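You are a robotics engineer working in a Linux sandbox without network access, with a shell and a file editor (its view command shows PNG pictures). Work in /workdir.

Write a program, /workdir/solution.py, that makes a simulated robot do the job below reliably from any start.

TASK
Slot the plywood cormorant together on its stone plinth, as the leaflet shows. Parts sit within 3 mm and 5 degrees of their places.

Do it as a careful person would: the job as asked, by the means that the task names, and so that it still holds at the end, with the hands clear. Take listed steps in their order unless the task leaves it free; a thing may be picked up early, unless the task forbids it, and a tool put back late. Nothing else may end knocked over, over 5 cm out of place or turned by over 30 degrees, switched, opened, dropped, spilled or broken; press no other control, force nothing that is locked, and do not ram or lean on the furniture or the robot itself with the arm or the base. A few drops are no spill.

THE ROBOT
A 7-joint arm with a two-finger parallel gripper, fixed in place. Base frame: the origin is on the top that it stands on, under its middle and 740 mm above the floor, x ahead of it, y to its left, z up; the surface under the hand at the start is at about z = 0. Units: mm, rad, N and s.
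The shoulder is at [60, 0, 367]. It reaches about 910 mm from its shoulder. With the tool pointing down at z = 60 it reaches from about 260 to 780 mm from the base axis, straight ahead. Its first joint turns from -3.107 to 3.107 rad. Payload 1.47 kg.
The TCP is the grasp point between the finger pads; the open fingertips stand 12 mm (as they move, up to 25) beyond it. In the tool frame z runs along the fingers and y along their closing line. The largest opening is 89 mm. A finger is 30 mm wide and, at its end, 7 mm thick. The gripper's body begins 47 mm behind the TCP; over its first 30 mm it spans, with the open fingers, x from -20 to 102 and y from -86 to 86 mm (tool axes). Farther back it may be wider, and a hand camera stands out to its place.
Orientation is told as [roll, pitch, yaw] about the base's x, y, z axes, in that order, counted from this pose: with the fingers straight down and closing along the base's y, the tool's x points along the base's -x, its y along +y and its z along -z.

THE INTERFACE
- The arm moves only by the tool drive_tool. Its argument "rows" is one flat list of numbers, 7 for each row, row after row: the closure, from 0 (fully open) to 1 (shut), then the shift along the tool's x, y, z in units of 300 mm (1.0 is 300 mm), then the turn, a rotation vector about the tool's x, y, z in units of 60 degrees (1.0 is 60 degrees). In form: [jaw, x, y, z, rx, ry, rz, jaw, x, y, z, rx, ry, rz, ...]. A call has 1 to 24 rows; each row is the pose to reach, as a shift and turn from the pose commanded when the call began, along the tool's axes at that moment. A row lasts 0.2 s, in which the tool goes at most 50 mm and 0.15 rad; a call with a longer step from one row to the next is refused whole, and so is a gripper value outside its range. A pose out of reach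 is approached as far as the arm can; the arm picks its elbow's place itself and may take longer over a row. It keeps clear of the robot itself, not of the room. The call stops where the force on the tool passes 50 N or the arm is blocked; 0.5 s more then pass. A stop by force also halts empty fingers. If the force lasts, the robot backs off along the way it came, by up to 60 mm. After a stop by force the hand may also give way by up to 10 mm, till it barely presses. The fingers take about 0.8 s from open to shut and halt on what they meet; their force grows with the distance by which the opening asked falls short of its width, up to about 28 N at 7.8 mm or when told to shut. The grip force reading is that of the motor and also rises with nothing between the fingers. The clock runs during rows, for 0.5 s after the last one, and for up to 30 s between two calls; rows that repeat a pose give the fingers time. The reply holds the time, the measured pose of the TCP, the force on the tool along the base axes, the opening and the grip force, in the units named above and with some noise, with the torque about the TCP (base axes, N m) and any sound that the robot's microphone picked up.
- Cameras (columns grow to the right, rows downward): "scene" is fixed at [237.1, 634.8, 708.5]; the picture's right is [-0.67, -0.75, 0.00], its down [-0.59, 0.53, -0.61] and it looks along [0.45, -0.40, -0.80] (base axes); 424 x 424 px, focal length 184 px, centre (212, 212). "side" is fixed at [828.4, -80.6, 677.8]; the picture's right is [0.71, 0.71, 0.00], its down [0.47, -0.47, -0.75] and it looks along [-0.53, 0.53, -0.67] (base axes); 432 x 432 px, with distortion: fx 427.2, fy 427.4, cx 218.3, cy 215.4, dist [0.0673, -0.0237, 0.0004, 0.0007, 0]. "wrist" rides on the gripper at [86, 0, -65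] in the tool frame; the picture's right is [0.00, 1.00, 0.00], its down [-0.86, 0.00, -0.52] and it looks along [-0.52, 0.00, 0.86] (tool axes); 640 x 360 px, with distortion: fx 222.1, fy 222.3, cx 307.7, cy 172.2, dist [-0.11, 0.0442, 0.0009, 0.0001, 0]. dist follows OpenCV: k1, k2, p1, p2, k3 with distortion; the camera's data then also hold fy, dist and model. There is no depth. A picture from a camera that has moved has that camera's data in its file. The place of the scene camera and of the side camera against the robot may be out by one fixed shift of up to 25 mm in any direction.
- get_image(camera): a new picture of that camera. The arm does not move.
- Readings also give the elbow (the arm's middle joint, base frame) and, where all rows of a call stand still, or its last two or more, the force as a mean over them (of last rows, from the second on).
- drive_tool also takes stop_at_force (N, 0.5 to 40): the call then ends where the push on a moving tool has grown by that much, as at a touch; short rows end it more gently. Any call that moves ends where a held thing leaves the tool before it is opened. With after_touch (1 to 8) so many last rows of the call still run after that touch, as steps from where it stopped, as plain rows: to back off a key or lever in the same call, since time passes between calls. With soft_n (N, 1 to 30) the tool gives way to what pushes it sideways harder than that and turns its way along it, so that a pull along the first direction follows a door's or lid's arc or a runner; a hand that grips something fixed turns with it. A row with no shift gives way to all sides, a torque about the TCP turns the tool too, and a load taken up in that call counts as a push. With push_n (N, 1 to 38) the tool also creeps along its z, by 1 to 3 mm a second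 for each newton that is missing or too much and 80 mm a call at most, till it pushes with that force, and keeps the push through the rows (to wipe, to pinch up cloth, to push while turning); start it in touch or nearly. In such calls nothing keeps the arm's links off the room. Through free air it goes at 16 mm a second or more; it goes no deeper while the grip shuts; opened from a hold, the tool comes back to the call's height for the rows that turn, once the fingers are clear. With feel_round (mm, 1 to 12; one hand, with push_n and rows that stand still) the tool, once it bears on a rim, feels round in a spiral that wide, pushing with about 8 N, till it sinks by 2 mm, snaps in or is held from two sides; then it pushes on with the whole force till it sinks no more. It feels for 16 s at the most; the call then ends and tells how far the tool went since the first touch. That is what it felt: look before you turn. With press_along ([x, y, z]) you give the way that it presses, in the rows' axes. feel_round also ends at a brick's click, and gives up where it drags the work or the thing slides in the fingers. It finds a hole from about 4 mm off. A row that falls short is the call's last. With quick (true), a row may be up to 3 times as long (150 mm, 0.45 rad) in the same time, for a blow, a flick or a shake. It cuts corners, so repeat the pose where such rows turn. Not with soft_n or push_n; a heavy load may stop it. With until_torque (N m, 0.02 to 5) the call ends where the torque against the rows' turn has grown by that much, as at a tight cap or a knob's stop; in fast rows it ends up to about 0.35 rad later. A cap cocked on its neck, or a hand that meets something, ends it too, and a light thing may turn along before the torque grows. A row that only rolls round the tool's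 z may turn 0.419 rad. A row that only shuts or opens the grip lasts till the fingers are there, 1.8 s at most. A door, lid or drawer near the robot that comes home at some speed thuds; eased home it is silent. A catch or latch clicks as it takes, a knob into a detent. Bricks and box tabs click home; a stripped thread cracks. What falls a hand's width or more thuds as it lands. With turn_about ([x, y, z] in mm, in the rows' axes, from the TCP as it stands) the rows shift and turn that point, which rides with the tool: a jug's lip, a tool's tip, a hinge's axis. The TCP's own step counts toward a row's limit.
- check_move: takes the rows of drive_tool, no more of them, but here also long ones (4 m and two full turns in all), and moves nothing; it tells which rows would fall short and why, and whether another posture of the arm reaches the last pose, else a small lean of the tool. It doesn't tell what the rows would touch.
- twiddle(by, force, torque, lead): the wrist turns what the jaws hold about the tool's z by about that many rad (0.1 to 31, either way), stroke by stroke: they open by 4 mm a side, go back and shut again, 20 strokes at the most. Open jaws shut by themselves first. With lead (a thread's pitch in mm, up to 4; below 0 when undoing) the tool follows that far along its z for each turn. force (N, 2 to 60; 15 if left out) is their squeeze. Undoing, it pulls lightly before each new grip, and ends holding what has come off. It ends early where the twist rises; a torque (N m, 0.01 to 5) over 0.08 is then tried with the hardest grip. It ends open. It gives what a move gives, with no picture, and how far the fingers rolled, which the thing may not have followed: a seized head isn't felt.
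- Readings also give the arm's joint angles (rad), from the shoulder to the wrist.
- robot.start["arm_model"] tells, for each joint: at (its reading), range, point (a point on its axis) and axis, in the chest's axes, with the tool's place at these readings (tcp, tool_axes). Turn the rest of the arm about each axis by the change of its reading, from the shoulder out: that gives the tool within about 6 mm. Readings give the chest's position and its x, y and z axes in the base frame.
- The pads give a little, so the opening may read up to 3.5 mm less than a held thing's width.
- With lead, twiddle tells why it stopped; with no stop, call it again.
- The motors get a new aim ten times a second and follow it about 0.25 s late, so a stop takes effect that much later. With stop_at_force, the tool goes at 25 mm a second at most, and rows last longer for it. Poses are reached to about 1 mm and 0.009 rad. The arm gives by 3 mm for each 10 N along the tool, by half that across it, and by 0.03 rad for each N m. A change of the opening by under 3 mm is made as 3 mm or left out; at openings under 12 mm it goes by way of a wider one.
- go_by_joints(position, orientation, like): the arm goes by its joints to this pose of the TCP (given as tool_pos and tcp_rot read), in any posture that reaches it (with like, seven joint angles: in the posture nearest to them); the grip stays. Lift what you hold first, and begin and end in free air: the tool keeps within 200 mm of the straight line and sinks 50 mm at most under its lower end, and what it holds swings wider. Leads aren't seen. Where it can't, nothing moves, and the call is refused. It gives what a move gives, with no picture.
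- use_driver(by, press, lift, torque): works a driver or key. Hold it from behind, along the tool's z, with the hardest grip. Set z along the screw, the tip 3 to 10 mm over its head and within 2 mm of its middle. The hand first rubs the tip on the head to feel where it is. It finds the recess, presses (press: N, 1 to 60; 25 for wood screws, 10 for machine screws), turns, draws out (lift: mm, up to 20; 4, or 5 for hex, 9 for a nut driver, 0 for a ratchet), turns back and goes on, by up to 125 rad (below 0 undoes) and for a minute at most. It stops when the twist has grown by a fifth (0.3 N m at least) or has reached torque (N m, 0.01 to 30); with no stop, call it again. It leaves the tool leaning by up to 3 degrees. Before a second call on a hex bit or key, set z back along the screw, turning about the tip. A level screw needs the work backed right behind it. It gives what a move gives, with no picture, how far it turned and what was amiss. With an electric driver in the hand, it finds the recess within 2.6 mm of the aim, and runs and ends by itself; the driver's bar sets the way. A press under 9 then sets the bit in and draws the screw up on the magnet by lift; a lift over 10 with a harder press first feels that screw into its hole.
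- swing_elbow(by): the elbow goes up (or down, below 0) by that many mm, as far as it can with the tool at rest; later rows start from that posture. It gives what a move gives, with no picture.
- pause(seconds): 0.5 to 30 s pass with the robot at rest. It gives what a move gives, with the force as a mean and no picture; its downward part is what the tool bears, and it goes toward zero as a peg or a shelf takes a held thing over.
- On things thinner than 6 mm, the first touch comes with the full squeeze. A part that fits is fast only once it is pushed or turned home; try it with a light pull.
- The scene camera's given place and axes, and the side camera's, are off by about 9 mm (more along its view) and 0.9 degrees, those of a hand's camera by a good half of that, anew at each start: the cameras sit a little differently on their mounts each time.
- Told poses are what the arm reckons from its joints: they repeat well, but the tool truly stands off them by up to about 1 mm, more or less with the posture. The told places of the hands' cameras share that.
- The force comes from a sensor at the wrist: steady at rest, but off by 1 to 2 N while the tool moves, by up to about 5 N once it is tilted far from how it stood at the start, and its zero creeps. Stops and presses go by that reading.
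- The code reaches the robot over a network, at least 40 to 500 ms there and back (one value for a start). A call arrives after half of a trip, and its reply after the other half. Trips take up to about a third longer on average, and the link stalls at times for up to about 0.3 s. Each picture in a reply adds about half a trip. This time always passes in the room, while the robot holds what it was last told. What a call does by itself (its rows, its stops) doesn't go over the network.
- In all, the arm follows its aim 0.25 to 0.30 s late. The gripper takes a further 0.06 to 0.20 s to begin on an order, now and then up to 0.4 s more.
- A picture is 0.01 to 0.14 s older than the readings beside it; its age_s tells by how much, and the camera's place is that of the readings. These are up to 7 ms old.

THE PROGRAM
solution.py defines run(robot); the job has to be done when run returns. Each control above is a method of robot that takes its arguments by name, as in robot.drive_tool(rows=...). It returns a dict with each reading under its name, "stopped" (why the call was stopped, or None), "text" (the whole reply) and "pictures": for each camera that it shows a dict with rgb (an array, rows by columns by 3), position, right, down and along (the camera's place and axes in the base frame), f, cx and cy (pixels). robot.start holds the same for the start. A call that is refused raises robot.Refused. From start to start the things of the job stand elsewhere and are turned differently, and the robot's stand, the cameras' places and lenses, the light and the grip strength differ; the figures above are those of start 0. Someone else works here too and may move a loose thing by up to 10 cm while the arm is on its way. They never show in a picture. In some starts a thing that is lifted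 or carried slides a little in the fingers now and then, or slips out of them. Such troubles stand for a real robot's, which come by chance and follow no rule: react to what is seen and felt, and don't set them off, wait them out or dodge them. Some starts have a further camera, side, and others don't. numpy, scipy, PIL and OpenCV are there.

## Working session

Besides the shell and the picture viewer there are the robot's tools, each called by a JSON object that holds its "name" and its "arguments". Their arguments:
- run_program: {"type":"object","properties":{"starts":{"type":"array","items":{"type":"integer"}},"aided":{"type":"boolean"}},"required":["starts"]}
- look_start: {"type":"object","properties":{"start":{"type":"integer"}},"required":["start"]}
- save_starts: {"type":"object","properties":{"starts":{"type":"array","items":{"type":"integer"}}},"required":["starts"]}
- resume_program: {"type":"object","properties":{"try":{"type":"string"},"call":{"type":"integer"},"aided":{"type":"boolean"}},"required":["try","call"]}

Start 0 reads:
t: 0.0
tool_pos: [386.0, 161.8, 354.4]
tcp_rot: [-0.002, 0.002, 0.0]
ft_force: [0.0, 0.0, 0.0]
wrist_torque: [0.0, 0.0, 0.0]
width: 88.9
finger_force: 0.1
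joint angles: [1.215, -0.482, -0.646, 2.321, -0.3, 1.23, -2.412]
elbow: [55.1, -103.1, 646.0]
chest position: [0.1, 0.2, 367.1]
chest axes: [[1.0, 0.0, 0.0], [0.0, 1.0, 0.0], [0.0, 0.0, 1.0]]
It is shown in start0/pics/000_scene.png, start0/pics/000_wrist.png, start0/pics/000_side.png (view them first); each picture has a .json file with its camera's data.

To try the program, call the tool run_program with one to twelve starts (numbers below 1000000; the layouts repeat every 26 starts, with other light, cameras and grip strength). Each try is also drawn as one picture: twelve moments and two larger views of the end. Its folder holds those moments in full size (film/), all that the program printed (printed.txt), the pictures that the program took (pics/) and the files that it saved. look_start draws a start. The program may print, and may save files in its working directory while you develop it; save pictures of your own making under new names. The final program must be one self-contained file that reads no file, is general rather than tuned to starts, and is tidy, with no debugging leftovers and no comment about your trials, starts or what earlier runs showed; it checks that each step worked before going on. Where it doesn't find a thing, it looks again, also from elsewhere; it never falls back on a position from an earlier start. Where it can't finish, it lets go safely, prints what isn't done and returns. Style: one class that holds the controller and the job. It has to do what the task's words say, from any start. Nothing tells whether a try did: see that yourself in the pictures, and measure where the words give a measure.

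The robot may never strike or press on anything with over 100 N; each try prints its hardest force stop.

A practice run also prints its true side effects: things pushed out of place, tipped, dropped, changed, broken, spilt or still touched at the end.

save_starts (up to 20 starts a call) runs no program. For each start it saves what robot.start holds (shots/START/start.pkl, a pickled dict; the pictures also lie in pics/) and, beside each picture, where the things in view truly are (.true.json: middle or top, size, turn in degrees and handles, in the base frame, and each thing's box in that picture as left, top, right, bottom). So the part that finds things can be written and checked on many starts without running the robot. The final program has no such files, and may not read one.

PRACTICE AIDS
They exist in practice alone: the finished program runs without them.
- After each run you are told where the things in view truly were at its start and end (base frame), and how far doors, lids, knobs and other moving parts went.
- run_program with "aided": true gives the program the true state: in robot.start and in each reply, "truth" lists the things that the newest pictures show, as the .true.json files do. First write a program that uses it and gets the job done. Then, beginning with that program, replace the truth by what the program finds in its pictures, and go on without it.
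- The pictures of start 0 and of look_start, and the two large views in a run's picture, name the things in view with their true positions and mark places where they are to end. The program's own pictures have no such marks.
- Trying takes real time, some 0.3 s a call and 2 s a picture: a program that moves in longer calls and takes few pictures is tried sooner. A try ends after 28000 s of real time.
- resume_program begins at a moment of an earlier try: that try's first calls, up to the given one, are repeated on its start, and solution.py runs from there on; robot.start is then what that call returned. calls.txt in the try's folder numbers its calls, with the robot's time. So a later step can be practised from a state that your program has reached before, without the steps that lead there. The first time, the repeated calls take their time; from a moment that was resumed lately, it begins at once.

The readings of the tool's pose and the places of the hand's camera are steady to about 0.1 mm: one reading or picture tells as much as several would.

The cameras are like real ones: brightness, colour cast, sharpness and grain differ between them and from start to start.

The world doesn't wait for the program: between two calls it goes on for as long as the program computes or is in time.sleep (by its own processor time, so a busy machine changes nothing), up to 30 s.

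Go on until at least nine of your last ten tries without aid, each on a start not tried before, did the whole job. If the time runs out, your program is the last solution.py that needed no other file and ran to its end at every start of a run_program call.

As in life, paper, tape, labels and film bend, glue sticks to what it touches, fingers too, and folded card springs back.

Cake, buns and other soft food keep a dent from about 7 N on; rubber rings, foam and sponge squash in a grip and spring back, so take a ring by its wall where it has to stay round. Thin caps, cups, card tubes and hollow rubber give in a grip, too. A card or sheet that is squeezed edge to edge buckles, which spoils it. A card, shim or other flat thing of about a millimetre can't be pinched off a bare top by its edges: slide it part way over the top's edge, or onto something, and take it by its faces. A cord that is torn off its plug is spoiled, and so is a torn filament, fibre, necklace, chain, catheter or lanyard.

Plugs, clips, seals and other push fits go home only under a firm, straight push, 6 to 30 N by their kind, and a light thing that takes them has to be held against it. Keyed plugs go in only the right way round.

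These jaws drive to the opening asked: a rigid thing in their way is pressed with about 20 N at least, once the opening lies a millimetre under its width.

```bash
cd /workdir; ls -laR . | head -50; for f in start0/pics/*.json; do echo $f; cat $f; echo; done; nproc; free -g; python3 -c "import cv2, scipy, numpy; print(cv2.__version__, scipy.__version__, numpy.__version__)"; pip list 2>/dev/null
```

```text
.:
total 16
drwxr-xr-x  4 agent agent 4096 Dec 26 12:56 .
drwxr-xr-x 22 root  root  4096 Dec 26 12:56 ..
drwxr-xr-x  2 agent agent 4096 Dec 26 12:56 pics
drwxr-xr-x  3 agent agent 4096 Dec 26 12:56 start0

./pics:
total 8
drwxr-xr-x 2 agent agent 4096 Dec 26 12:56 .
drwxr-xr-x 4 agent agent 4096 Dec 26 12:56 ..

./start0:
total 12
drwxr-xr-x 3 agent agent 4096 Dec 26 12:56 .
drwxr-xr-x 4 agent agent 4096 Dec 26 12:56 ..
drwxr-xr-x 2 agent agent 4096 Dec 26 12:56 pics

./start0/pics:
total 1036
drwxr-xr-x 2 agent agent   4096 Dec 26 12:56 .
drwxr-xr-x 3 agent agent   4096 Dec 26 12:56 ..
-rw-r--r-- 1 agent agent    193 Jan  1  1970 000_scene.json
-rw-r--r-- 1 agent agent 347820 Jan  1  1970 000_scene.png
-rw-r--r-- 1 agent agent    271 Jan  1  1970 000_side.json
-rw-r--r-- 1 agent agent 329067 Jan  1  1970 000_side.png
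-rw-r--r-- 1 agent agent    268 Jan  1  1970 000_wrist.json
-rw-r--r-- 1 agent agent 356794 Jan  1  1970 000_wrist.png
start0/pics/000_scene.json
{"position": [237.1, 634.8, 708.5], "right": [-0.6661, -0.7458, 0.0], "down": [-0.593, 0.5296, -0.6066], "along": [0.4524, -0.404, -0.795], "f": 183.9, "cx": 212.0, "cy": 212.0, "age_s": 0.066}
start0/pics/000_side.json
{"position": [828.4, -80.6, 677.8], "right": [0.7066, 0.7076, 0.0], "down": [0.4713, -0.4706, -0.7459], "along": [-0.5278, 0.5271, -0.666], "f": 427.2, "cx": 218.3, "cy": 215.4, "fy": 427.4, "dist": [0.0673, -0.0237, 0.0004, 0.0007, 0], "model": "radial", "age_s": 0.035}
start0/pics/000_wrist.json
{"position": [300.3, 162.9, 418.7], "right": [0.0012, 1.0, -0.0014], "down": [0.856, -0.0003, 0.5169], "along": [0.5169, -0.0018, -0.856], "f": 222.1, "cx": 307.7, "cy": 172.2, "fy": 222.3, "dist": [-0.11, 0.0442, 0.0009, 0.0001, 0], "model": "radial", "age_s": 0.038}
2
               total        used        free      shared  buff/cache   available
Mem:               3           0           3           0           0           3
Swap:              0           0           0
4.12.0 1.16.1 2.3.5
```

View /workdir/start0/pics/000_scene.png

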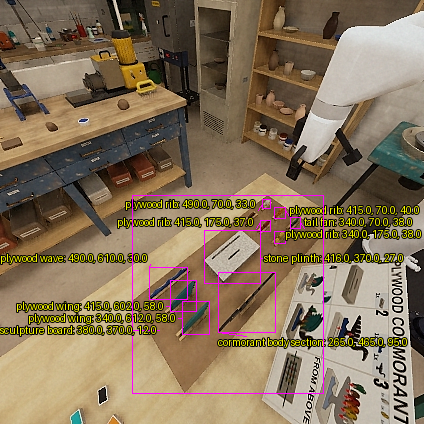

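View /workdir/start0/pics/000_wrist.png

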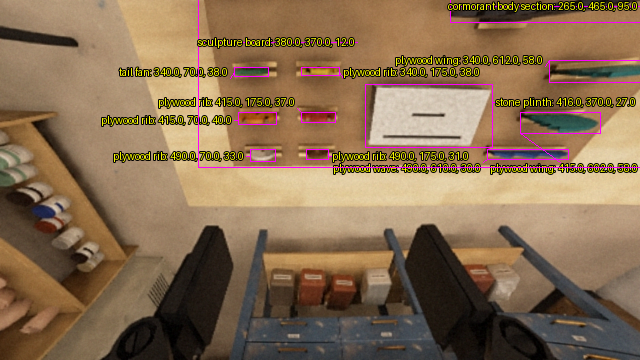

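View /workdir/start0/pics/000_side.png

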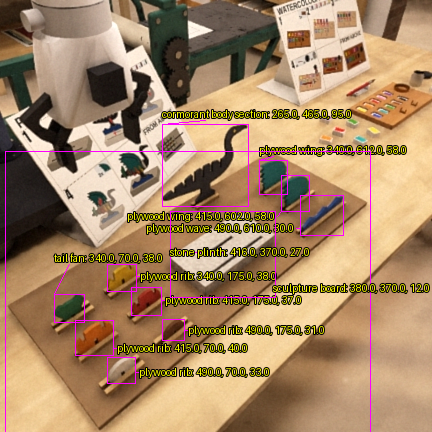

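{"name": "save_starts", "arguments": {"starts": [0,1,2,3,4,5,6,7,8,9,10,11,12,13,14,15,16,17,18,19]}}

```text
shots/0: start.pkl, pics/000_scene.true.json, pics/000_wrist.true.json, pics/000_side.true.json
shots/1: start.pkl, pics/000_scene.true.json, pics/000_wrist.true.json, pics/000_side.true.json
shots/2: start.pkl, pics/000_scene.true.json, pics/000_wrist.true.json, pics/000_side.true.json
shots/3: start.pkl, pics/000_scene.true.json, pics/000_wrist.true.json, pics/000_side.true.json
shots/4: start.pkl, pics/000_scene.true.json, pics/000_wrist.true.json, pics/000_side.true.json
shots/5: start.pkl, pics/000_scene.true.json, pics/000_wrist.true.json, pics/000_side.true.json
shots/6: start.pkl, pics/000_scene.true.json, pics/000_wrist.true.json, pics/000_side.true.json
shots/7: start.pkl, pics/000_scene.true.json, pics/000_wrist.true.json, pics/000_side.true.json
shots/8: start.pkl, pics/000_scene.true.json, pics/000_wrist.true.json, pics/000_side.true.json
shots/9: start.pkl, pics/000_scene.true.json, pics/000_wrist.true.json, pics/000_side.true.json
shots/10: start.pkl, pics/000_scene.true.json, pics/000_wrist.true.json, pics/000_side.true.json
shots/11: start.pkl, pics/000_scene.true.json, pics/000_wrist.true.json, pics/000_side.true.json
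shots/12: start.pkl, pics/000_scene.true.json, pics/000_wrist.true.json, pics/000_side.true.json
shots/13: start.pkl, pics/000_scene.true.json, pics/000_wrist.true.json, pics/000_side.true.json
shots/14: start.pkl, pics/000_scene.true.json, pics/000_wrist.true.json, pics/000_side.true.json
shots/15: start.pkl, pics/000_scene.true.json, pics/000_wrist.true.json, pics/000_side.true.json
shots/16: start.pkl, pics/000_scene.true.json, pics/000_wrist.true.json, pics/000_side.true.json
shots/17: start.pkl, pics/000_scene.true.json, pics/000_wrist.true.json, pics/000_side.true.json
shots/18: start.pkl, pics/000_scene.true.json, pics/000_wrist.true.json, pics/000_side.true.json
shots/19: start.pkl, pics/000_scene.true.json, pics/000_wrist.true.json, pics/000_side.true.json
```

{"name": "look_start", "arguments": {"start": 1}}

```text
t: 0.0
tool_pos: [439.1, 126.5, 315.2]
tcp_rot: [0.0, -0.002, 0.0]
ft_force: [0.0, 0.0, 0.0]
wrist_torque: [0.0, 0.0, 0.0]
width: 88.8
finger_force: 0.1
joint angles: [1.183, -0.321, -0.798, 2.302, -0.26, 1.082, -2.606]
elbow: [73.0, -67.9, 657.2]
chest position: [0.1, 0.1, 367.0]
chest axes: [[1.0, 0.0, 0.0], [0.0, 1.0, 0.0], [0.0, 0.0, 1.0]]
pictures: runs/002_start1/pics/000_scene.png, runs/002_start1/pics/000_wrist.png, runs/002_start1/pics/000_side.png
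```

```bash
cd /workdir; ls shots/0 shots/0/pics; cat shots/0/pics/000_side.true.json; echo; python3 -c "
import pickle
d=pickle.load(open('shots/0/start.pkl','rb'))
for k,v in d.items():
    if k=='pictures':
        for c,p in v.items(): print(c,{a:(b if a!='rgb' else b.shape) for a,b in p.items()})
    else: print(k,':',v)
"
```

```text
shots/0:
pics
start.pkl

shots/0/pics:
000_scene.json
000_scene.png
000_scene.true.json
000_side.json
000_side.png
000_side.true.json
000_wrist.json
000_wrist.png
000_wrist.true.json
{"time_s": 0.0, "things": [{"name": "cormorant body section", "centre": [265.0, 465.0, 95.0], "size": [253.0, 6.0, 166.0], "yaw": 90.0, "tilt": 0, "foot_top_z": [12.0, 179.0], "box": [162, 124, 248, 206]}, {"name": "plywood rib", "centre": [490.0, 175.0, 31.0], "size": [42.0, 6.0, 37.0], "yaw": 90.0, "tilt": 0, "foot_top_z": [12.0, 49.0], "box": [162, 319, 184, 340]}, {"name": "plywood rib", "centre": [415.0, 175.0, 37.0], "size": [60.0, 6.0, 50.0], "yaw": 90.0, "tilt": 0, "foot_top_z": [12.0, 62.0], "box": [131, 287, 161, 315]}, {"name": "plywood rib", "centre": [415.0, 70.0, 40.0], "size": [66.0, 6.0, 56.0], "yaw": 90.0, "tilt": 0, "foot_top_z": [12.0, 68.0], "box": [75, 320, 113, 355]}, {"name": "plywood rib", "centre": [340.0, 175.0, 38.0], "size": [60.0, 6.0, 52.0], "yaw": 90.0, "tilt": 0, "foot_top_z": [12.0, 64.0], "box": [107, 264, 136, 291]}, {"name": "plywood rib", "centre": [490.0, 70.0, 33.0], "size": [46.0, 6.0, 43.0], "yaw": 90.0, "tilt": 0, "foot_top_z": [12.0, 55.0], "box": [107, 357, 135, 383]}, {"name": "tail fan", "centre": [340.0, 70.0, 38.0], "size": [54.0, 6.0, 52.0], "yaw": 90.0, "tilt": 0, "foot_top_z": [12.0, 64.0], "box": [54, 294, 84, 322]}, {"name": "plywood wing", "centre": [415.0, 602.0, 58.0], "size": [104.0, 6.0, 92.0], "yaw":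 90.0, "tilt": 0, "foot_top_z": [12.0, 104.0], "box": [281, 175, 309, 211]}, {"name": "plywood wing", "centre": [340.0, 612.0, 58.0], "size": [104.0, 6.0, 92.0], "yaw": 90.0, "tilt": 0, "foot_top_z": [12.0, 104.0], "box": [259, 160, 287, 194]}, {"name": "plywood wave", "centre": [490.0, 610.0, 30.0], "size": [150.0, 6.0, 36.0], "yaw": 90.0, "tilt": 0, "foot_top_z": [12.0, 48.0], "box": [300, 195, 343, 235]}, {"name": "stone plinth", "centre": [416.0, 370.0, 27.0], "size": [200.0, 103.0, 30.0], "yaw": 90.0, "tilt": 0, "foot_top_z": [12.0, 42.0], "box": [170, 211, 275, 297]}, {"name": "sculpture board", "centre": [380.0, 370.0, 12.0], "size": [740.0, 300.0, 23.0], "yaw": 90.0, "tilt": 0, "foot_top_z": [0.0, 23.0], "box": [5, 151, 370, 432]}]}
stopped : None
text : t: 0.0
tool_pos: [386.0, 161.8, 354.4]
tcp_rot: [-0.002, 0.002, 0.0]
ft_force: [0.0, 0.0, 0.0]
wrist_torque: [0.0, 0.0, 0.0]
width: 88.9
finger_force: 0.1
joint angles: [1.215, -0.482, -0.646, 2.321, -0.3, 1.23, -2.412]
elbow: [55.1, -103.1, 646.0]
chest position: [0.1, 0.2, 367.1]
chest axes: [[1.0, 0.0, 0.0], [0.0, 1.0, 0.0], [0.0, 0.0, 1.0]]
t : 0.0
tool_pos : [386.0, 161.8, 354.4]
tcp_rot : [-0.002, 0.002, 0.0]
ft_force : [0.0, 0.0, 0.0]
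wrist_torque : [0.0, 0.0, 0.0]
width : 88.9
finger_force : 0.1
joint angles : [1.215, -0.482, -0.646, 2.321, -0.3, 1.23, -2.412]
elbow : [55.1, -103.1, 646.0]
chest position : [0.1, 0.2, 367.1]
chest axes : [[1.0, 0.0, 0.0], [0.0, 1.0, 0.0], [0.0, 0.0, 1.0]]
scene {'position': array([237.1, 634.8, 708.5]), 'right': array([-0.6661, -0.7458,  0.    ]), 'down': array([-0.593 ,  0.5296, -0.6066]), 'along': array([ 0.4524, -0.404 , -0.795 ]), 'f': 183.9, 'cx': 212.0, 'cy': 212.0, 'age_s': 0.066, 'rgb': (424, 424, 3)}
wrist {'position': array([300.3, 162.9, 418.7]), 'right': array([ 0.0012,  1.    , -0.0014]), 'down': array([ 8.560e-01, -3.000e-04,  5.169e-01]), 'along': array([ 0.5169, -0.0018, -0.856 ]), 'f': 222.1, 'cx': 307.7, 'cy': 172.2, 'fy': 222.3, 'dist': array([-1.10e-01,  4.42e-02,  9.00e-04,  1.00e-04,  0.00e+00]), 'model': 'radial', 'age_s': 0.038, 'rgb': (360, 640, 3)}
side {'position': array([828.4, -80.6, 677.8]), 'right': array([0.7066, 0.7076, 0.    ]), 'down': array([ 0.4713, -0.4706, -0.7459]), 'along': array([-0.5278,  0.5271, -0.666 ]), 'f': 427.2, 'cx': 218.3, 'cy': 215.4, 'fy': 427.4, 'dist': array([ 0.0673, -0.0237,  0.0004,  0.0007,  0.    ]), 'model': 'radial', 'age_s': 0.035, 'rgb': (432, 432, 3)}
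arm_model : {'at': [1.21545, -0.48084, -0.64577, 2.32146, -0.29985, 1.23098, -2.41205], 'range': [[-3.05433, 3.05433], [-2.02458, 2.05949], [-3.05433, 3.05433], [-0.05236, 3.15905], [-3.05433, 3.05433], [-1.65806, 3.10669], [-3.05433, 3.05433]], 'point': [[60.0, 0.0, 0.0], [60.0, 0.0, 0.0], [12.8, -127.1, 259.8], [55.4, -103.2, 279.2], [329.7, 111.4, 234.3], [329.7, 111.4, 234.3], [386.3, 161.9, 137.2]], 'axis': [[0.0, 0.0, 1.0], [-0.9375, 0.348, 0.0], [-0.161, -0.4337, 0.8866], [-0.5631, 0.7781, 0.2784], [0.7025, 0.6281, -0.3347], [-0.6665, 0.7455, 0.0001], [-0.0012, -0.0009, -1.0]], 'slides': [False, False, False, False, False, False, False], 'tcp': [386.1, 161.8, -12.6], 'tool_axes': [[-1.0, 0.0001, 0.0012], [0.0001, 1.0, -0.0009], [-0.0012, -0.0009, -1.0]]}
```

```bash
cd /workdir; mkdir -p tmp; python3 -c "
import cv2,numpy as np
for c in ['scene','side','wrist']:
    im=cv2.imread(f'shots/0/pics/000_{c}.png'); cv2.imwrite(f'tmp/s0_{c}.png',cv2.resize(im,None,fx=3 if c!='wrist' else 2.4,fy=3 if c!='wrist' else 2.4,interpolation=cv2.INTER_CUBIC))
"
```

```text
(no output)
```

View /workdir/tmp/s0_side.png

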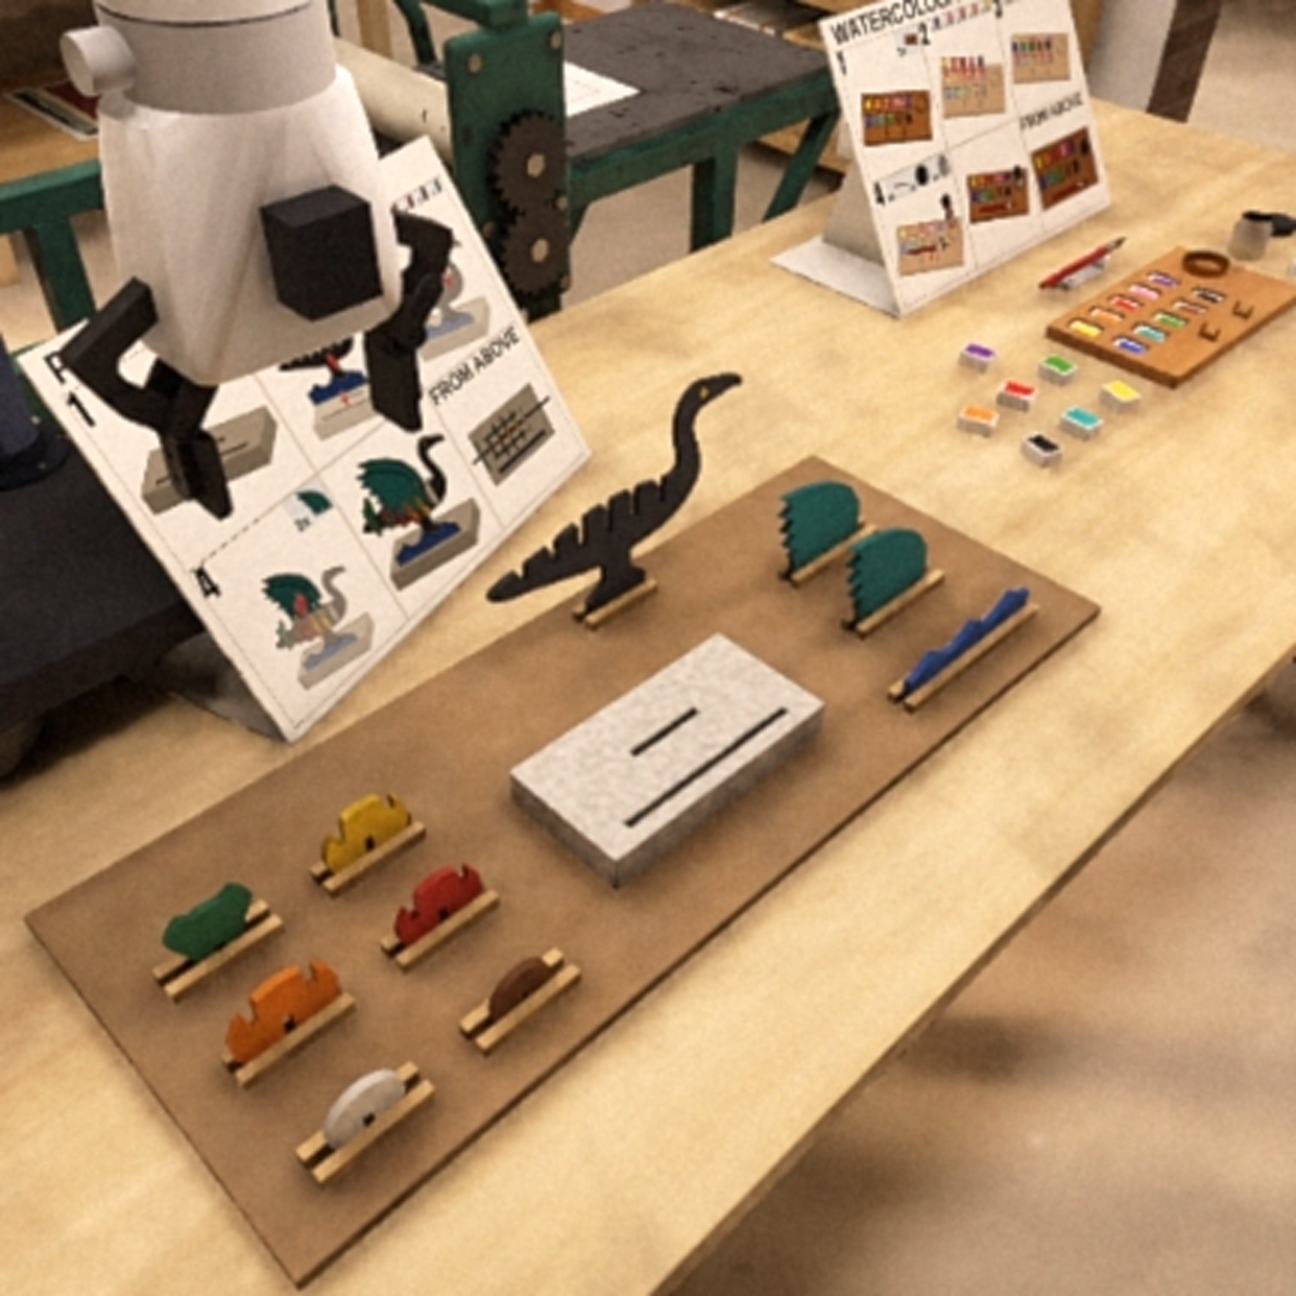

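View /workdir/tmp/s0_scene.png

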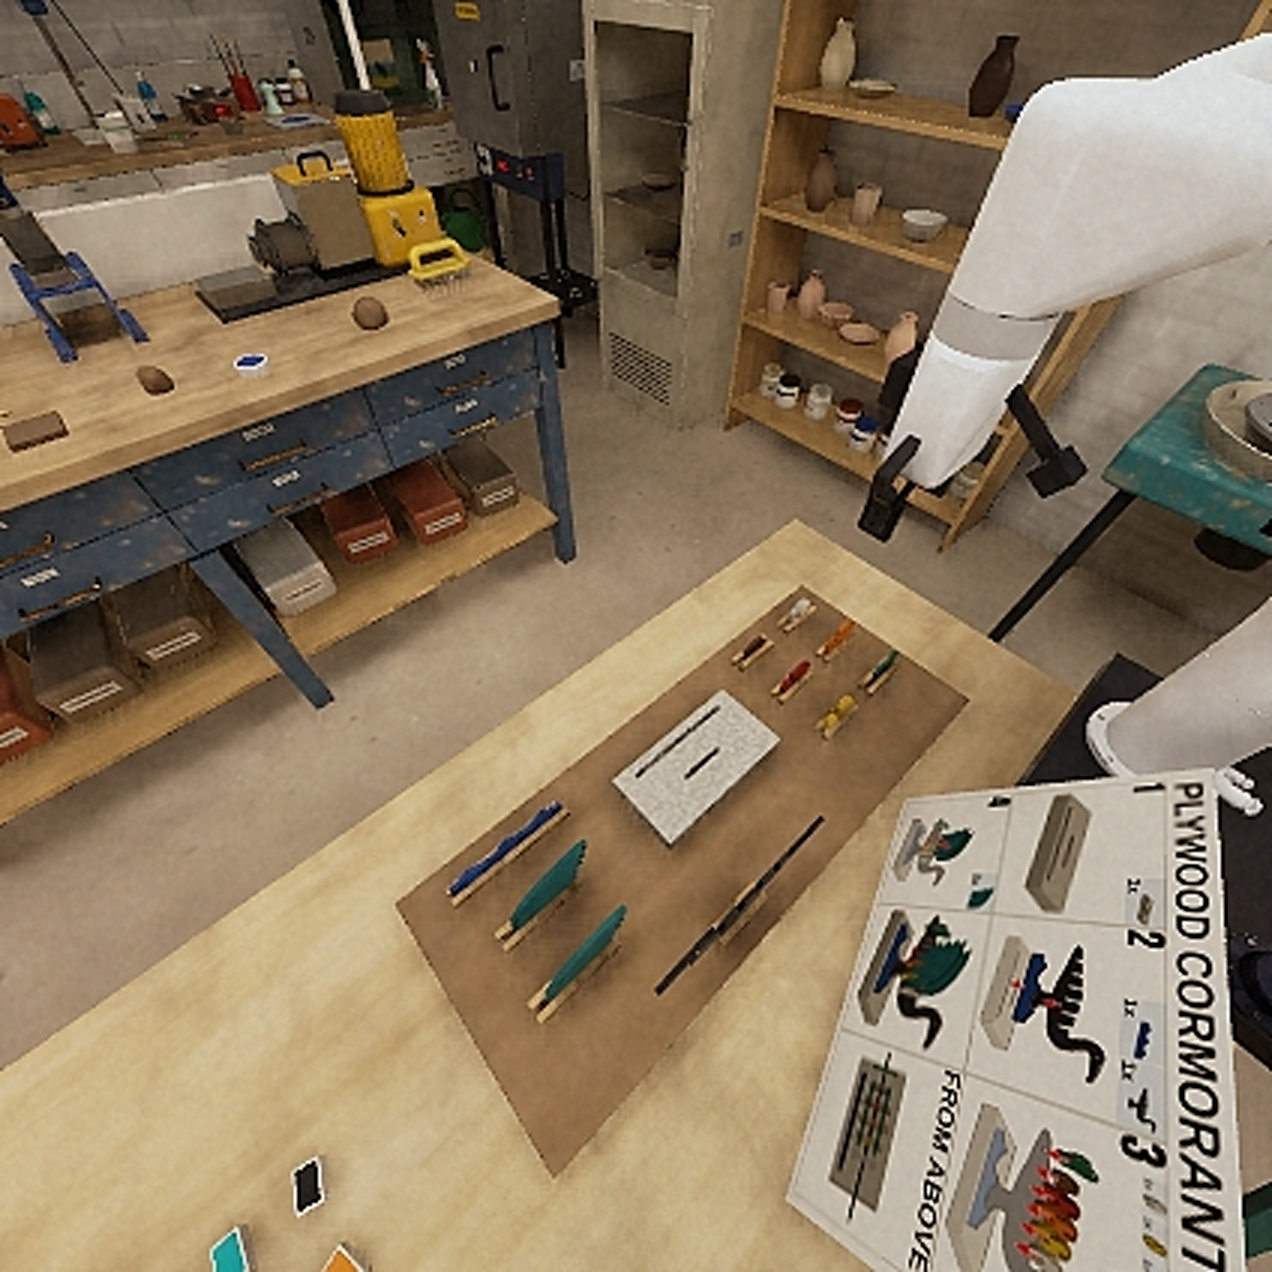

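View /workdir/tmp/s0_wrist.png

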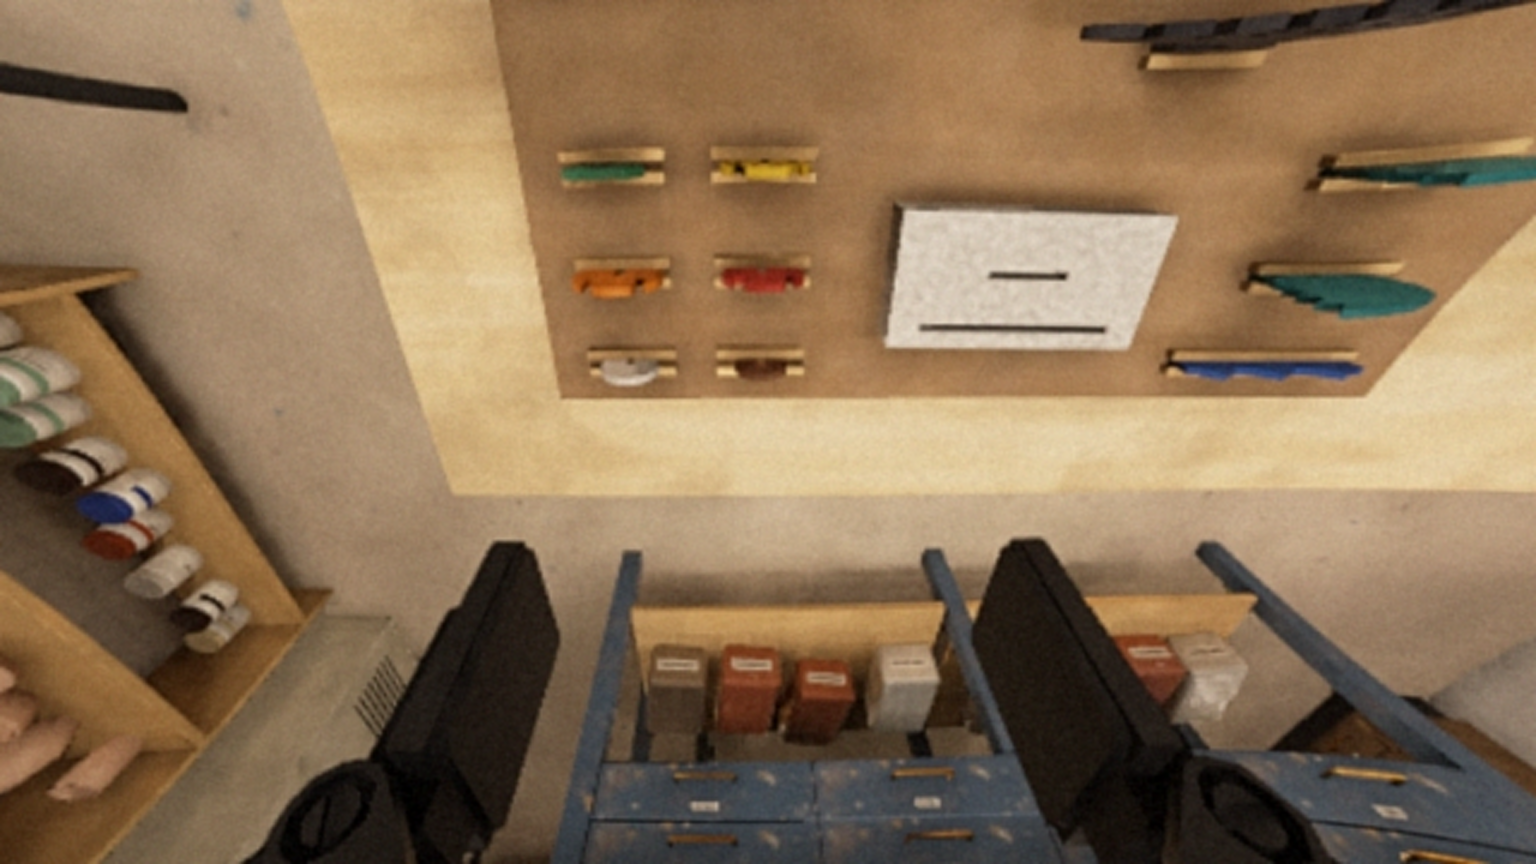

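```bash
cd /workdir; python3 -c "
import json,glob,pickle
for s in range(20):
    d=pickle.load(open(f'shots/{s}/start.pkl','rb'))
    print('==',s,d['tool_pos'],d['tcp_rot'],d['chest position'],list(d['pictures']), [ (c,p['rgb'].shape,p['f']) for c,p in d['pictures'].items()])
    seen={}
    for f in glob.glob(f'shots/{s}/pics/*.true.json'):
        for t in json.load(open(f))['things']:
            seen[(t['name'],tuple(t['centre']))]=t
    for k,t in sorted(seen.items()):
        print('   ',t['name'],t['centre'],t['size'],t['yaw'],t['tilt'],t['foot_top_z'],{a:b for a,b in t.items() if a not in ('name','centre','size','yaw','tilt','foot_top_z','box')})
" | head -150
```

```text
== 0 [386.0, 161.8, 354.4] [-0.002, 0.002, 0.0] [0.1, 0.2, 367.1] ['scene', 'wrist', 'side'] [('scene', (424, 424, 3), 183.9), ('wrist', (360, 640, 3), 222.1), ('side', (432, 432, 3), 427.2)]
    cormorant body section [265.0, 465.0, 95.0] [253.0, 6.0, 166.0] 90.0 0 [12.0, 179.0] {}
    plywood rib [340.0, 175.0, 38.0] [60.0, 6.0, 52.0] 90.0 0 [12.0, 64.0] {}
    plywood rib [415.0, 70.0, 40.0] [66.0, 6.0, 56.0] 90.0 0 [12.0, 68.0] {}
    plywood rib [415.0, 175.0, 37.0] [60.0, 6.0, 50.0] 90.0 0 [12.0, 62.0] {}
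    plywood rib [490.0, 70.0, 33.0] [46.0, 6.0, 43.0] 90.0 0 [12.0, 55.0] {}
    plywood rib [490.0, 175.0, 31.0] [42.0, 6.0, 37.0] 90.0 0 [12.0, 49.0] {}
    plywood wave [490.0, 610.0, 30.0] [150.0, 6.0, 36.0] 90.0 0 [12.0, 48.0] {}
    plywood wing [340.0, 612.0, 58.0] [104.0, 6.0, 92.0] 90.0 0 [12.0, 104.0] {}
    plywood wing [415.0, 602.0, 58.0] [104.0, 6.0, 92.0] 90.0 0 [12.0, 104.0] {}
    sculpture board [380.0, 370.0, 12.0] [740.0, 300.0, 23.0] 90.0 0 [0.0, 23.0] {}
    stone plinth [416.0, 370.0, 27.0] [200.0, 103.0, 30.0] 90.0 0 [12.0, 42.0] {}
    tail fan [340.0, 70.0, 38.0] [54.0, 6.0, 52.0] 90.0 0 [12.0, 64.0] {}
== 1 [439.1, 126.5, 315.2] [0.0, -0.002, 0.0] [0.1, 0.1, 367.0] ['scene', 'wrist', 'side'] [('scene', (424, 424, 3), 159.6), ('wrist', (360, 640, 3), 222.1), ('side', (432, 432, 3), 415.1)]
    cormorant body section [235.0, 265.0, 95.0] [253.0, 6.0, 166.0] -180.0 0 [12.0, 179.0] {}
    cormorant leaflet [392.0, 39.0, 133.0] [420.0, 193.0, 265.0] -161.0 0 [0.0, 265.0] {}
    plywood rib [525.0, 340.0, 38.0] [60.0, 6.0, 52.0] 180.0 0 [12.0, 64.0] {}
    plywood rib [525.0, 415.0, 37.0] [60.0, 6.0, 50.0] 180.0 0 [12.0, 62.0] {}
    plywood rib [525.0, 490.0, 31.0] [42.0, 6.0, 37.0] 180.0 0 [12.0, 49.0] {}
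    plywood rib [630.0, 415.0, 40.0] [66.0, 6.0, 56.0] 180.0 0 [12.0, 68.0] {}
    plywood rib [630.0, 490.0, 33.0] [46.0, 6.0, 43.0] -180.0 0 [12.0, 55.0] {}
    plywood wave [90.0, 490.0, 30.0] [150.0, 6.0, 36.0] -180.0 0 [12.0, 48.0] {}
    plywood wing [88.0, 340.0, 58.0] [104.0, 6.0, 92.0] 180.0 0 [12.0, 104.0] {}
    plywood wing [98.0, 415.0, 58.0] [104.0, 6.0, 92.0] 180.0 0 [12.0, 104.0] {}
    sculpture board [330.0, 380.0, 12.0] [740.0, 300.0, 23.0] 180.0 0 [0.0, 23.0] {}
    stone plinth [330.0, 416.0, 27.0] [200.0, 103.0, 30.0] 180.0 0 [12.0, 42.0] {}
    tail fan [630.0, 340.0, 38.0] [54.0, 6.0, 52.0] 180.0 0 [12.0, 64.0] {}
== 2 [148.4, 398.2, 350.9] [0.002, -0.002, 0.002] [0.2, -0.0, 367.1] ['scene', 'wrist', 'side'] [('scene', (424, 424, 3), 188.8), ('wrist', (360, 640, 3), 222.1), ('side', (432, 432, 3), 453.5)]
    cormorant body section [265.0, 465.0, 95.0] [253.0, 6.0, 166.0] 90.0 0 [12.0, 179.0] {}
    cormorant leaflet [20.0, 475.0, 133.0] [420.0, 193.0, 265.0] 79.0 0 [0.0, 265.0] {}
    plywood rib [340.0, 175.0, 38.0] [60.0, 6.0, 52.0] 90.0 0 [12.0, 64.0] {}
    plywood rib [415.0, 70.0, 40.0] [66.0, 6.0, 56.0] 90.0 0 [12.0, 68.0] {}
    plywood rib [415.0, 175.0, 37.0] [60.0, 6.0, 50.0] 90.0 0 [12.0, 62.0] {}
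    plywood rib [490.0, 70.0, 33.0] [46.0, 6.0, 43.0] 90.0 0 [12.0, 55.0] {}
    plywood rib [490.0, 175.0, 31.0] [42.0, 6.0, 37.0] 90.0 0 [12.0, 49.0] {}
    plywood wave [490.0, 610.0, 30.0] [150.0, 6.0, 36.0] 90.0 0 [12.0, 48.0] {}
    plywood wing [340.0, 612.0, 58.0] [104.0, 6.0, 92.0] 90.0 0 [12.0, 104.0] {}
    plywood wing [415.0, 602.0, 58.0] [104.0, 6.0, 92.0] 90.0 0 [12.0, 104.0] {}
    sculpture board [380.0, 370.0, 12.0] [740.0, 300.0, 23.0] 90.0 0 [0.0, 23.0] {}
    stone plinth [416.0, 370.0, 27.0] [200.0, 103.0, 30.0] 90.0 0 [12.0, 42.0] {}
    tail fan [340.0, 70.0, 38.0] [54.0, 6.0, 52.0] 90.0 0 [12.0, 64.0] {}
== 3 [454.5, 83.4, 307.3] [0.003, 0.004, 0.0] [-0.2, -0.1, 366.9] ['scene', 'wrist', 'side'] [('scene', (424, 424, 3), 142.1), ('wrist', (360, 640, 3), 222.1), ('side', (432, 432, 3), 424.0)]
    cormorant body section [235.0, 265.0, 95.0] [253.0, 6.0, 166.0] -180.0 0 [12.0, 179.0] {}
    cormorant leaflet [372.0, 26.0, 133.0] [420.0, 193.0, 265.0] -170.0 0 [0.0, 265.0] {}
    plywood rib [525.0, 340.0, 38.0] [60.0, 6.0, 52.0] 180.0 0 [12.0, 64.0] {}
    plywood rib [525.0, 415.0, 37.0] [60.0, 6.0, 50.0] 180.0 0 [12.0, 62.0] {}
    plywood rib [525.0, 490.0, 31.0] [42.0, 6.0, 37.0] 180.0 0 [12.0, 49.0] {}
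    plywood rib [630.0, 415.0, 40.0] [66.0, 6.0, 56.0] 180.0 0 [12.0, 68.0] {}
    plywood rib [630.0, 490.0, 33.0] [46.0, 6.0, 43.0] -180.0 0 [12.0, 55.0] {}
    plywood wave [90.0, 490.0, 30.0] [150.0, 6.0, 36.0] -180.0 0 [12.0, 48.0] {}
    plywood wing [88.0, 340.0, 58.0] [104.0, 6.0, 92.0] 180.0 0 [12.0, 104.0] {}
    plywood wing [98.0, 415.0, 58.0] [104.0, 6.0, 92.0] 180.0 0 [12.0, 104.0] {}
    sculpture board [330.0, 380.0, 12.0] [740.0, 300.0, 23.0] 180.0 0 [0.0, 23.0] {}
    tail fan [630.0, 340.0, 38.0] [54.0, 6.0, 52.0] 180.0 0 [12.0, 64.0] {}
== 4 [332.2, -186.0, 306.0] [0.0, 0.0, 0.002] [0.1, 0.0, 366.9] ['scene', 'wrist', 'side'] [('scene', (424, 424, 3), 207.7), ('wrist', (360, 640, 3), 222.1), ('side', (432, 432, 3), 442.4)]
    cormorant body section [354.0, -50.0, 95.0] [253.0, 6.0, 166.0] 135.0 0 [12.0, 179.0] {}
    cormorant leaflet [288.0, -262.0, 133.0] [420.0, 193.0, 265.0] 136.0 0 [0.0, 265.0] {}
    plywood rib [612.0, -201.0, 38.0] [60.0, 6.0, 52.0] 135.0 0 [12.0, 64.0] {}
    plywood rib [665.0, -148.0, 37.0] [60.0, 6.0, 50.0] 135.0 0 [12.0, 62.0] {}
    plywood rib [718.0, -95.0, 31.0] [42.0, 6.0, 37.0] 135.0 0 [12.0, 49.0] {}
    plywood rib [739.0, -222.0, 40.0] [66.0, 6.0, 56.0] 135.0 0 [12.0, 68.0] {}
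    plywood rib [792.0, -169.0, 33.0] [46.0, 6.0, 43.0] 135.0 0 [12.0, 55.0] {}
    plywood wave [410.0, 212.0, 30.0] [150.0, 6.0, 36.0] 135.0 0 [12.0, 48.0] {}
    plywood wing [303.0, 108.0, 58.0] [104.0, 6.0, 92.0] 135.0 0 [12.0, 104.0] {}
    plywood wing [363.0, 154.0, 58.0] [104.0, 6.0, 92.0] 135.0 0 [12.0, 104.0] {}
    sculpture board [502.0, -35.0, 12.0] [740.0, 300.0, 23.0] 135.0 0 [0.0, 23.0] {}
    stone plinth [528.0, -9.0, 27.0] [200.0, 103.0, 30.0] 135.0 0 [12.0, 42.0] {}
    tail fan [686.0, -275.0, 38.0] [54.0, 6.0, 52.0] 135.0 0 [12.0, 64.0] {}
== 5 [448.0, 114.1, 276.2] [0.0, 0.002, -0.002] [-0.2, -0.1, 367.2] ['scene', 'wrist', 'side'] [('scene', (424, 424, 3), 185.8), ('wrist', (360, 640, 3), 222.1), ('side', (432, 432, 3), 429.5)]
    cormorant body section [315.0, 414.0, 95.0] [253.0, 6.0, 166.0] 90.0 0 [12.0, 179.0] {}
    cormorant leaflet [147.0, 379.0, 133.0] [420.0, 193.0, 265.0] 86.0 0 [0.0, 265.0] {}
    plywood rib [390.0, 125.0, 38.0] [60.0, 6.0, 52.0] 90.0 0 [12.0, 64.0] {}
    plywood rib [465.0, 20.0, 40.0] [66.0, 6.0, 56.0] 90.0 0 [12.0, 68.0] {}
    plywood rib [465.0, 125.0, 37.0] [60.0, 6.0, 50.0] 90.0 0 [12.0, 62.0] {}
    plywood rib [540.0, 20.0, 33.0] [46.0, 6.0, 43.0] 90.0 0 [12.0, 55.0] {}
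    plywood rib [540.0, 125.0, 31.0] [42.0, 6.0, 37.0] 90.0 0 [12.0, 49.0] {}
    plywood wave [540.0, 560.0, 30.0] [150.0, 6.0, 36.0] 90.0 0 [12.0, 48.0] {}
    plywood wing [390.0, 562.0, 58.0] [104.0, 6.0, 92.0] 90.0 0 [12.0, 104.0] {}
    plywood wing [465.0, 552.0, 58.0] [104.0, 6.0, 92.0] 90.0 0 [12.0, 104.0] {}
    sculpture board [430.0, 320.0, 12.0] [740.0, 300.0, 23.0] 90.0 0 [0.0, 23.0] {}
    stone plinth [467.0, 320.0, 27.0] [200.0, 103.0, 30.0] 90.0 0 [12.0, 42.0] {}
    tail fan [390.0, 20.0, 38.0] [54.0, 6.0, 52.0] 90.0 0 [12.0, 64.0] {}
== 6 [420.5, 46.9, 328.8] [0.0, -0.001, 0.0] [0.3, 0.0, 367.0] ['scene', 'wrist', 'side'] [('scene', (424, 424, 3), 191.5), ('wrist', (360, 640, 3), 222.1), ('side', (432, 432, 3), 563.4)]
    cormorant body section [265.0, 464.0, 95.0] [253.0, 6.0, 166.0] 90.0 0 [12.0, 179.0] {}
    plywood rib [340.0, 175.0, 38.0] [60.0, 6.0, 52.0] 90.0 0 [12.0, 64.0] {}
    plywood rib [415.0, 70.0, 40.0] [66.0, 6.0, 56.0] 90.0 0 [12.0, 68.0] {}
    plywood rib [415.0, 175.0, 37.0] [60.0, 6.0, 50.0] 90.0 0 [12.0, 62.0] {}
    plywood rib [490.0, 70.0, 33.0] [46.0, 6.0, 43.0] 90.0 0 [12.0, 55.0] {}
    plywood rib [490.0, 175.0, 31.0] [42.0, 6.0, 37.0] 90.0 0 [12.0, 49.0] {}
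    plywood wave [490.0, 610.0, 30.0] [150.0, 6.0, 36.0] 90.0 0 [12.0, 48.0] {}
    plywood wing [340.0, 612.0, 58.0] [104.0, 6.0, 92.0] 90.0 0 [12.0, 104.0] {}
    plywood wing [415.0, 602.0, 58.0] [104.0, 6.0, 92.0] 90.0 0 [12.0, 104.0] {}
    stone plinth [417.0, 370.0, 27.0] [200.0, 103.0, 30.0] 90.0 0 [12.0, 42.0] {}
    tail fan [340.0, 70.0, 38.0] [54.0, 6.0, 52.0] 90.0 0 [12.0, 64.0] {}
== 7 [389.2, 170.5, 353.6] [0.0, -0.002, 0.004] [-0.0, -0.0, 367.0] ['scene', 'wrist', 'side'] [('scene', (424, 424, 3), 159.5), ('wrist', (360, 640, 3), 222.1), ('side', (432, 432, 3), 411.5)]
    cormorant body section [315.0, 465.0, 95.0] [253.0, 6.0, 166.0] 90.0 0 [12.0, 179.0] {}
    plywood rib [390.0, 175.0, 38.0] [60.0, 6.0, 52.0] 90.0 0 [12.0, 64.0] {}
    plywood rib [465.0, 70.0, 40.0] [66.0, 6.0, 56.0] 90.0 0 [12.0, 68.0] {}
    plywood rib [465.0, 175.0, 37.0] [60.0, 6.0, 50.0] 90.0 0 [12.0, 62.0] {}
    plywood rib [540.0, 70.0, 33.0] [46.0, 6.0, 43.0] 90.0 0 [12.0, 55.0] {}
    plywood rib [540.0, 175.0, 31.0] [42.0, 6.0, 37.0] 90.0 0 [12.0, 49.0] {}
    plywood wave [540.0, 610.0, 30.0] [150.0, 6.0, 36.0] 90.0 0 [12.0, 48.0] {}
    plywood wing [390.0, 612.0, 58.0] [104.0, 6.0, 92.0] 90.0 0 [12.0, 104.0] {}
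    plywood wing [465.0, 602.0, 58.0] [104.0, 6.0, 92.0] 90.0 0 [12.0, 104.0] {}
    sculpture board [430.0, 370.0, 12.0] [740.0, 300.0, 23.0] 90.0 0 [0.0, 23.0] {}
    stone plinth [466.0, 370.0, 27.0] [200.0, 103.0, 30.0] 90.0 0 [12.0, 42.0] {}
    tail fan [390.0, 70.0, 38.0] [54.0, 6.0, 52.0] 90.0 0 [12.0, 64.0] {}
== 8 [462.7, -14.4, 365.1] [-0.003, 0.0, -0.002] [0.1, -0.1, 367.1] ['scene', 'wrist', 'side'] [('scene', (424, 424, 3), 195.5), ('wrist', (360, 640, 3), 222.1), ('side', (432, 432, 3), 409.9)]
    cormorant body section [265.0, 414.0, 95.0] [253.0, 6.0, 166.0] 90.0 0 [12.0, 179.0] {}
    plywood rib [340.0, 125.0, 38.0] [60.0, 6.0, 52.0] 90.0 0 [12.0, 64.0] {}
    plywood rib [415.0, 20.0, 40.0] [66.0, 6.0, 56.0] 90.0 0 [12.0, 68.0] {}
    plywood rib [415.0, 125.0, 37.0] [60.0, 6.0, 50.0] 90.0 0 [12.0, 62.0] {}
    plywood rib [490.0, 20.0, 33.0] [46.0, 6.0, 43.0] 90.0 0 [12.0, 55.0] {}
    plywood rib [490.0, 125.0, 31.0] [42.0, 6.0, 37.0] 90.0 0 [12.0, 49.0] {}
    plywood wave [490.0, 560.0, 30.0] [150.0, 6.0, 36.0] 90.0 0 [12.0, 48.0] {}
    plywood wing [340.0, 562.0, 58.0] [104.0, 6.0, 92.0] 90.0 0 [12.0, 104.0] {}
    plywood wing [415.0, 552.0, 58.0] [104.0, 6.0, 92.0] 90.0 0 [12.0, 104.0] {}
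    tail fan [340.0, 20.0, 38.0] [54.0, 6.0, 52.0] 90.0 0 [12.0, 64.0] {}
== 9 [232.5, 317.1, 279.8] [0.0, 0.0, 0.0] [0.1, 0.1, 366.9] ['scene', 'wrist', 'side'] [('scene', (424, 424, 3), 206.2), ('wrist', (360, 640, 3), 222.1), ('side', (432, 432, 3), 446.8)]
    cormorant body section [315.0, 464.0, 95.0] [253.0, 6.0, 166.0] 90.0 0 [12.0, 179.0] {}
    cormorant leaflet [129.0, 378.0, 133.0] [420.0, 193.0, 265.0] 95.0 0 [0.0, 265.0] {}
    plywood rib [390.0, 175.0, 38.0] [60.0, 6.0, 52.0] 90.0 0 [12.0, 64.0] {}
    plywood rib [465.0, 70.0, 40.0] [66.0, 6.0, 56.0] 90.0 0 [12.0, 68.0] {}
    plywood rib [465.0, 175.0, 37.0] [60.0, 6.0, 50.0] 90.0 0 [12.0, 62.0] {}
    plywood rib [540.0, 70.0, 33.0] [46.0, 6.0, 43.0] 90.0 0 [12.0, 55.0] {}
    plywood rib [540.0, 175.0, 31.0] [42.0, 6.0, 37.0] 90.0 0 [12.0, 49.0] {}
    plywood wave [540.0, 610.0, 30.0] [150.0, 6.0, 36.0] 90.0 0 [12.0, 48.0] {}
    plywood wing [390.0, 612.0, 58.0] [104.0, 6.0, 92.0] 90.0 0 [12.0, 104.0] {}
    plywood wing [465.0, 602.0, 58.0] [104.0, 6.0, 92.0] 90.0 0 [12.0, 104.0] {}
    sculpture board [430.0, 370.0, 12.0] [740.0, 300.0, 23.0] 90.0 0 [0.0, 23.0] {}
    stone plinth [467.0, 370.0, 27.0] [200.0, 103.0, 30.0] 90.0 0 [12.0, 42.0] {}
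    tail fan [390.0, 70.0, 38.0] [54.0, 6.0, 52.0] 90.0 0 [12.0, 64.0] {}
== 10 [71.5, 486.4, 362.7] [0.002, 0.0, 0.0] [0.0, -0.2, 366.8] ['scene', 'wrist', 'side'] [('scene', (424, 424, 3), 154.3), ('wrist', (360, 640, 3), 222.1), ('side', (432, 432, 3), 401.7)]
    cormorant body section [215.0, 464.0, 95.0] [253.0, 6.0, 166.0] 90.0 0 [12.0, 179.0] {}
    cormorant leaflet [-2.0, 426.0, 133.0] [420.0, 193.0, 265.0] 99.0 0 [0.0, 265.0] {}
    plywood rib [290.0, 175.0, 38.0] [60.0, 6.0, 52.0] 90.0 0 [12.0, 64.0] {}
    plywood rib [365.0, 70.0, 40.0] [66.0, 6.0, 56.0] 90.0 0 [12.0, 68.0] {}
    plywood rib [365.0, 175.0, 37.0] [60.0, 6.0, 50.0] 90.0 0 [12.0, 62.0] {}
    plywood rib [440.0, 70.0, 33.0] [46.0, 6.0, 43.0] 90.0 0 [12.0, 55.0] {}
    plywood rib [440.0, 175.0, 31.0] [42.0, 6.0, 37.0] 90.0 0 [12.0, 49.0] {}
    plywood wave [440.0, 610.0, 30.0] [150.0, 6.0, 36.0] 90.0 0 [12.0, 48.0] {}
    plywood wing [290.0, 612.0, 58.0] [104.0, 6.0, 92.0] 90.0 0 [12.0, 104.0] {}
    plywood wing [365.0, 602.0, 58.0] [104.0, 6.0, 92.0] 90.0 0 [12.0, 104.0] {}
    tail fan [290.0, 70.0, 38.0] [54.0, 6.0, 52.0] 90.0 0 [12.0, 64.0] {}
== 11 [130.1, 469.3, 271.8] [0.0, 0.0, 0.0] [0.0, -0.1, 366.9] ['scene', 'wrist', 'side'] [('scene', (424, 424, 3), 200.3), ('wrist', (360, 640, 3), 222.1), ('side', (432, 432, 3), 439.4)]
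    cormorant body section [285.0, 215.0, 95.0] [253.0, 6.0, 166.0] -180.0 0 [12.0, 179.0] {}
    plywood rib [575.0, 290.0, 38.0] [60.0, 6.0, 52.0] 180.0 0 [12.0, 64.0] {}
    plywood rib [575.0, 365.0, 37.0] [60.0, 6.0, 50.0] 180.0 0 [12.0, 62.0] {}
    plywood rib [575.0, 440.0, 31.0] [42.0, 6.0, 37.0] 180.0 0 [12.0, 49.0] {}
    plywood rib [680.0, 365.0, 40.0] [66.0, 6.0, 56.0] 180.0 0 [12.0, 68.0] {}Traceback (most recent call last):
  File "<string>", line 11, in <module>
    print('   ',t['name'],t['centre'],t['size'],t['yaw'],t['tilt'],t['foot_top_z'],{a:b for a,b in t.items() if a not in ('name','centre','size','yaw','tilt','foot_top_z','box')})
                                      ~^^^^^^^^
KeyError: 'size'
```

```bash
cd /workdir; python3 -c "
import cv2,numpy as np
for c in ['scene','side']:
    ims=[cv2.resize(cv2.imread(f'shots/{s}/pics/000_{c}.png'),(400,400)) for s in range(20)]
    cv2.imwrite(f'tmp/all_{c}.png',np.vstack([np.hstack(ims[i*5:i*5+5]) for i in range(4)]))
ims=[cv2.resize(cv2.imread(f'shots/{s}/pics/000_wrist.png'),(480,270)) for s in range(20)]
cv2.imwrite(f'tmp/all_wrist.png',np.vstack([np.hstack(ims[i*4:i*4+4]) for i in range(5)]))
"
```

```text
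(no output)
```

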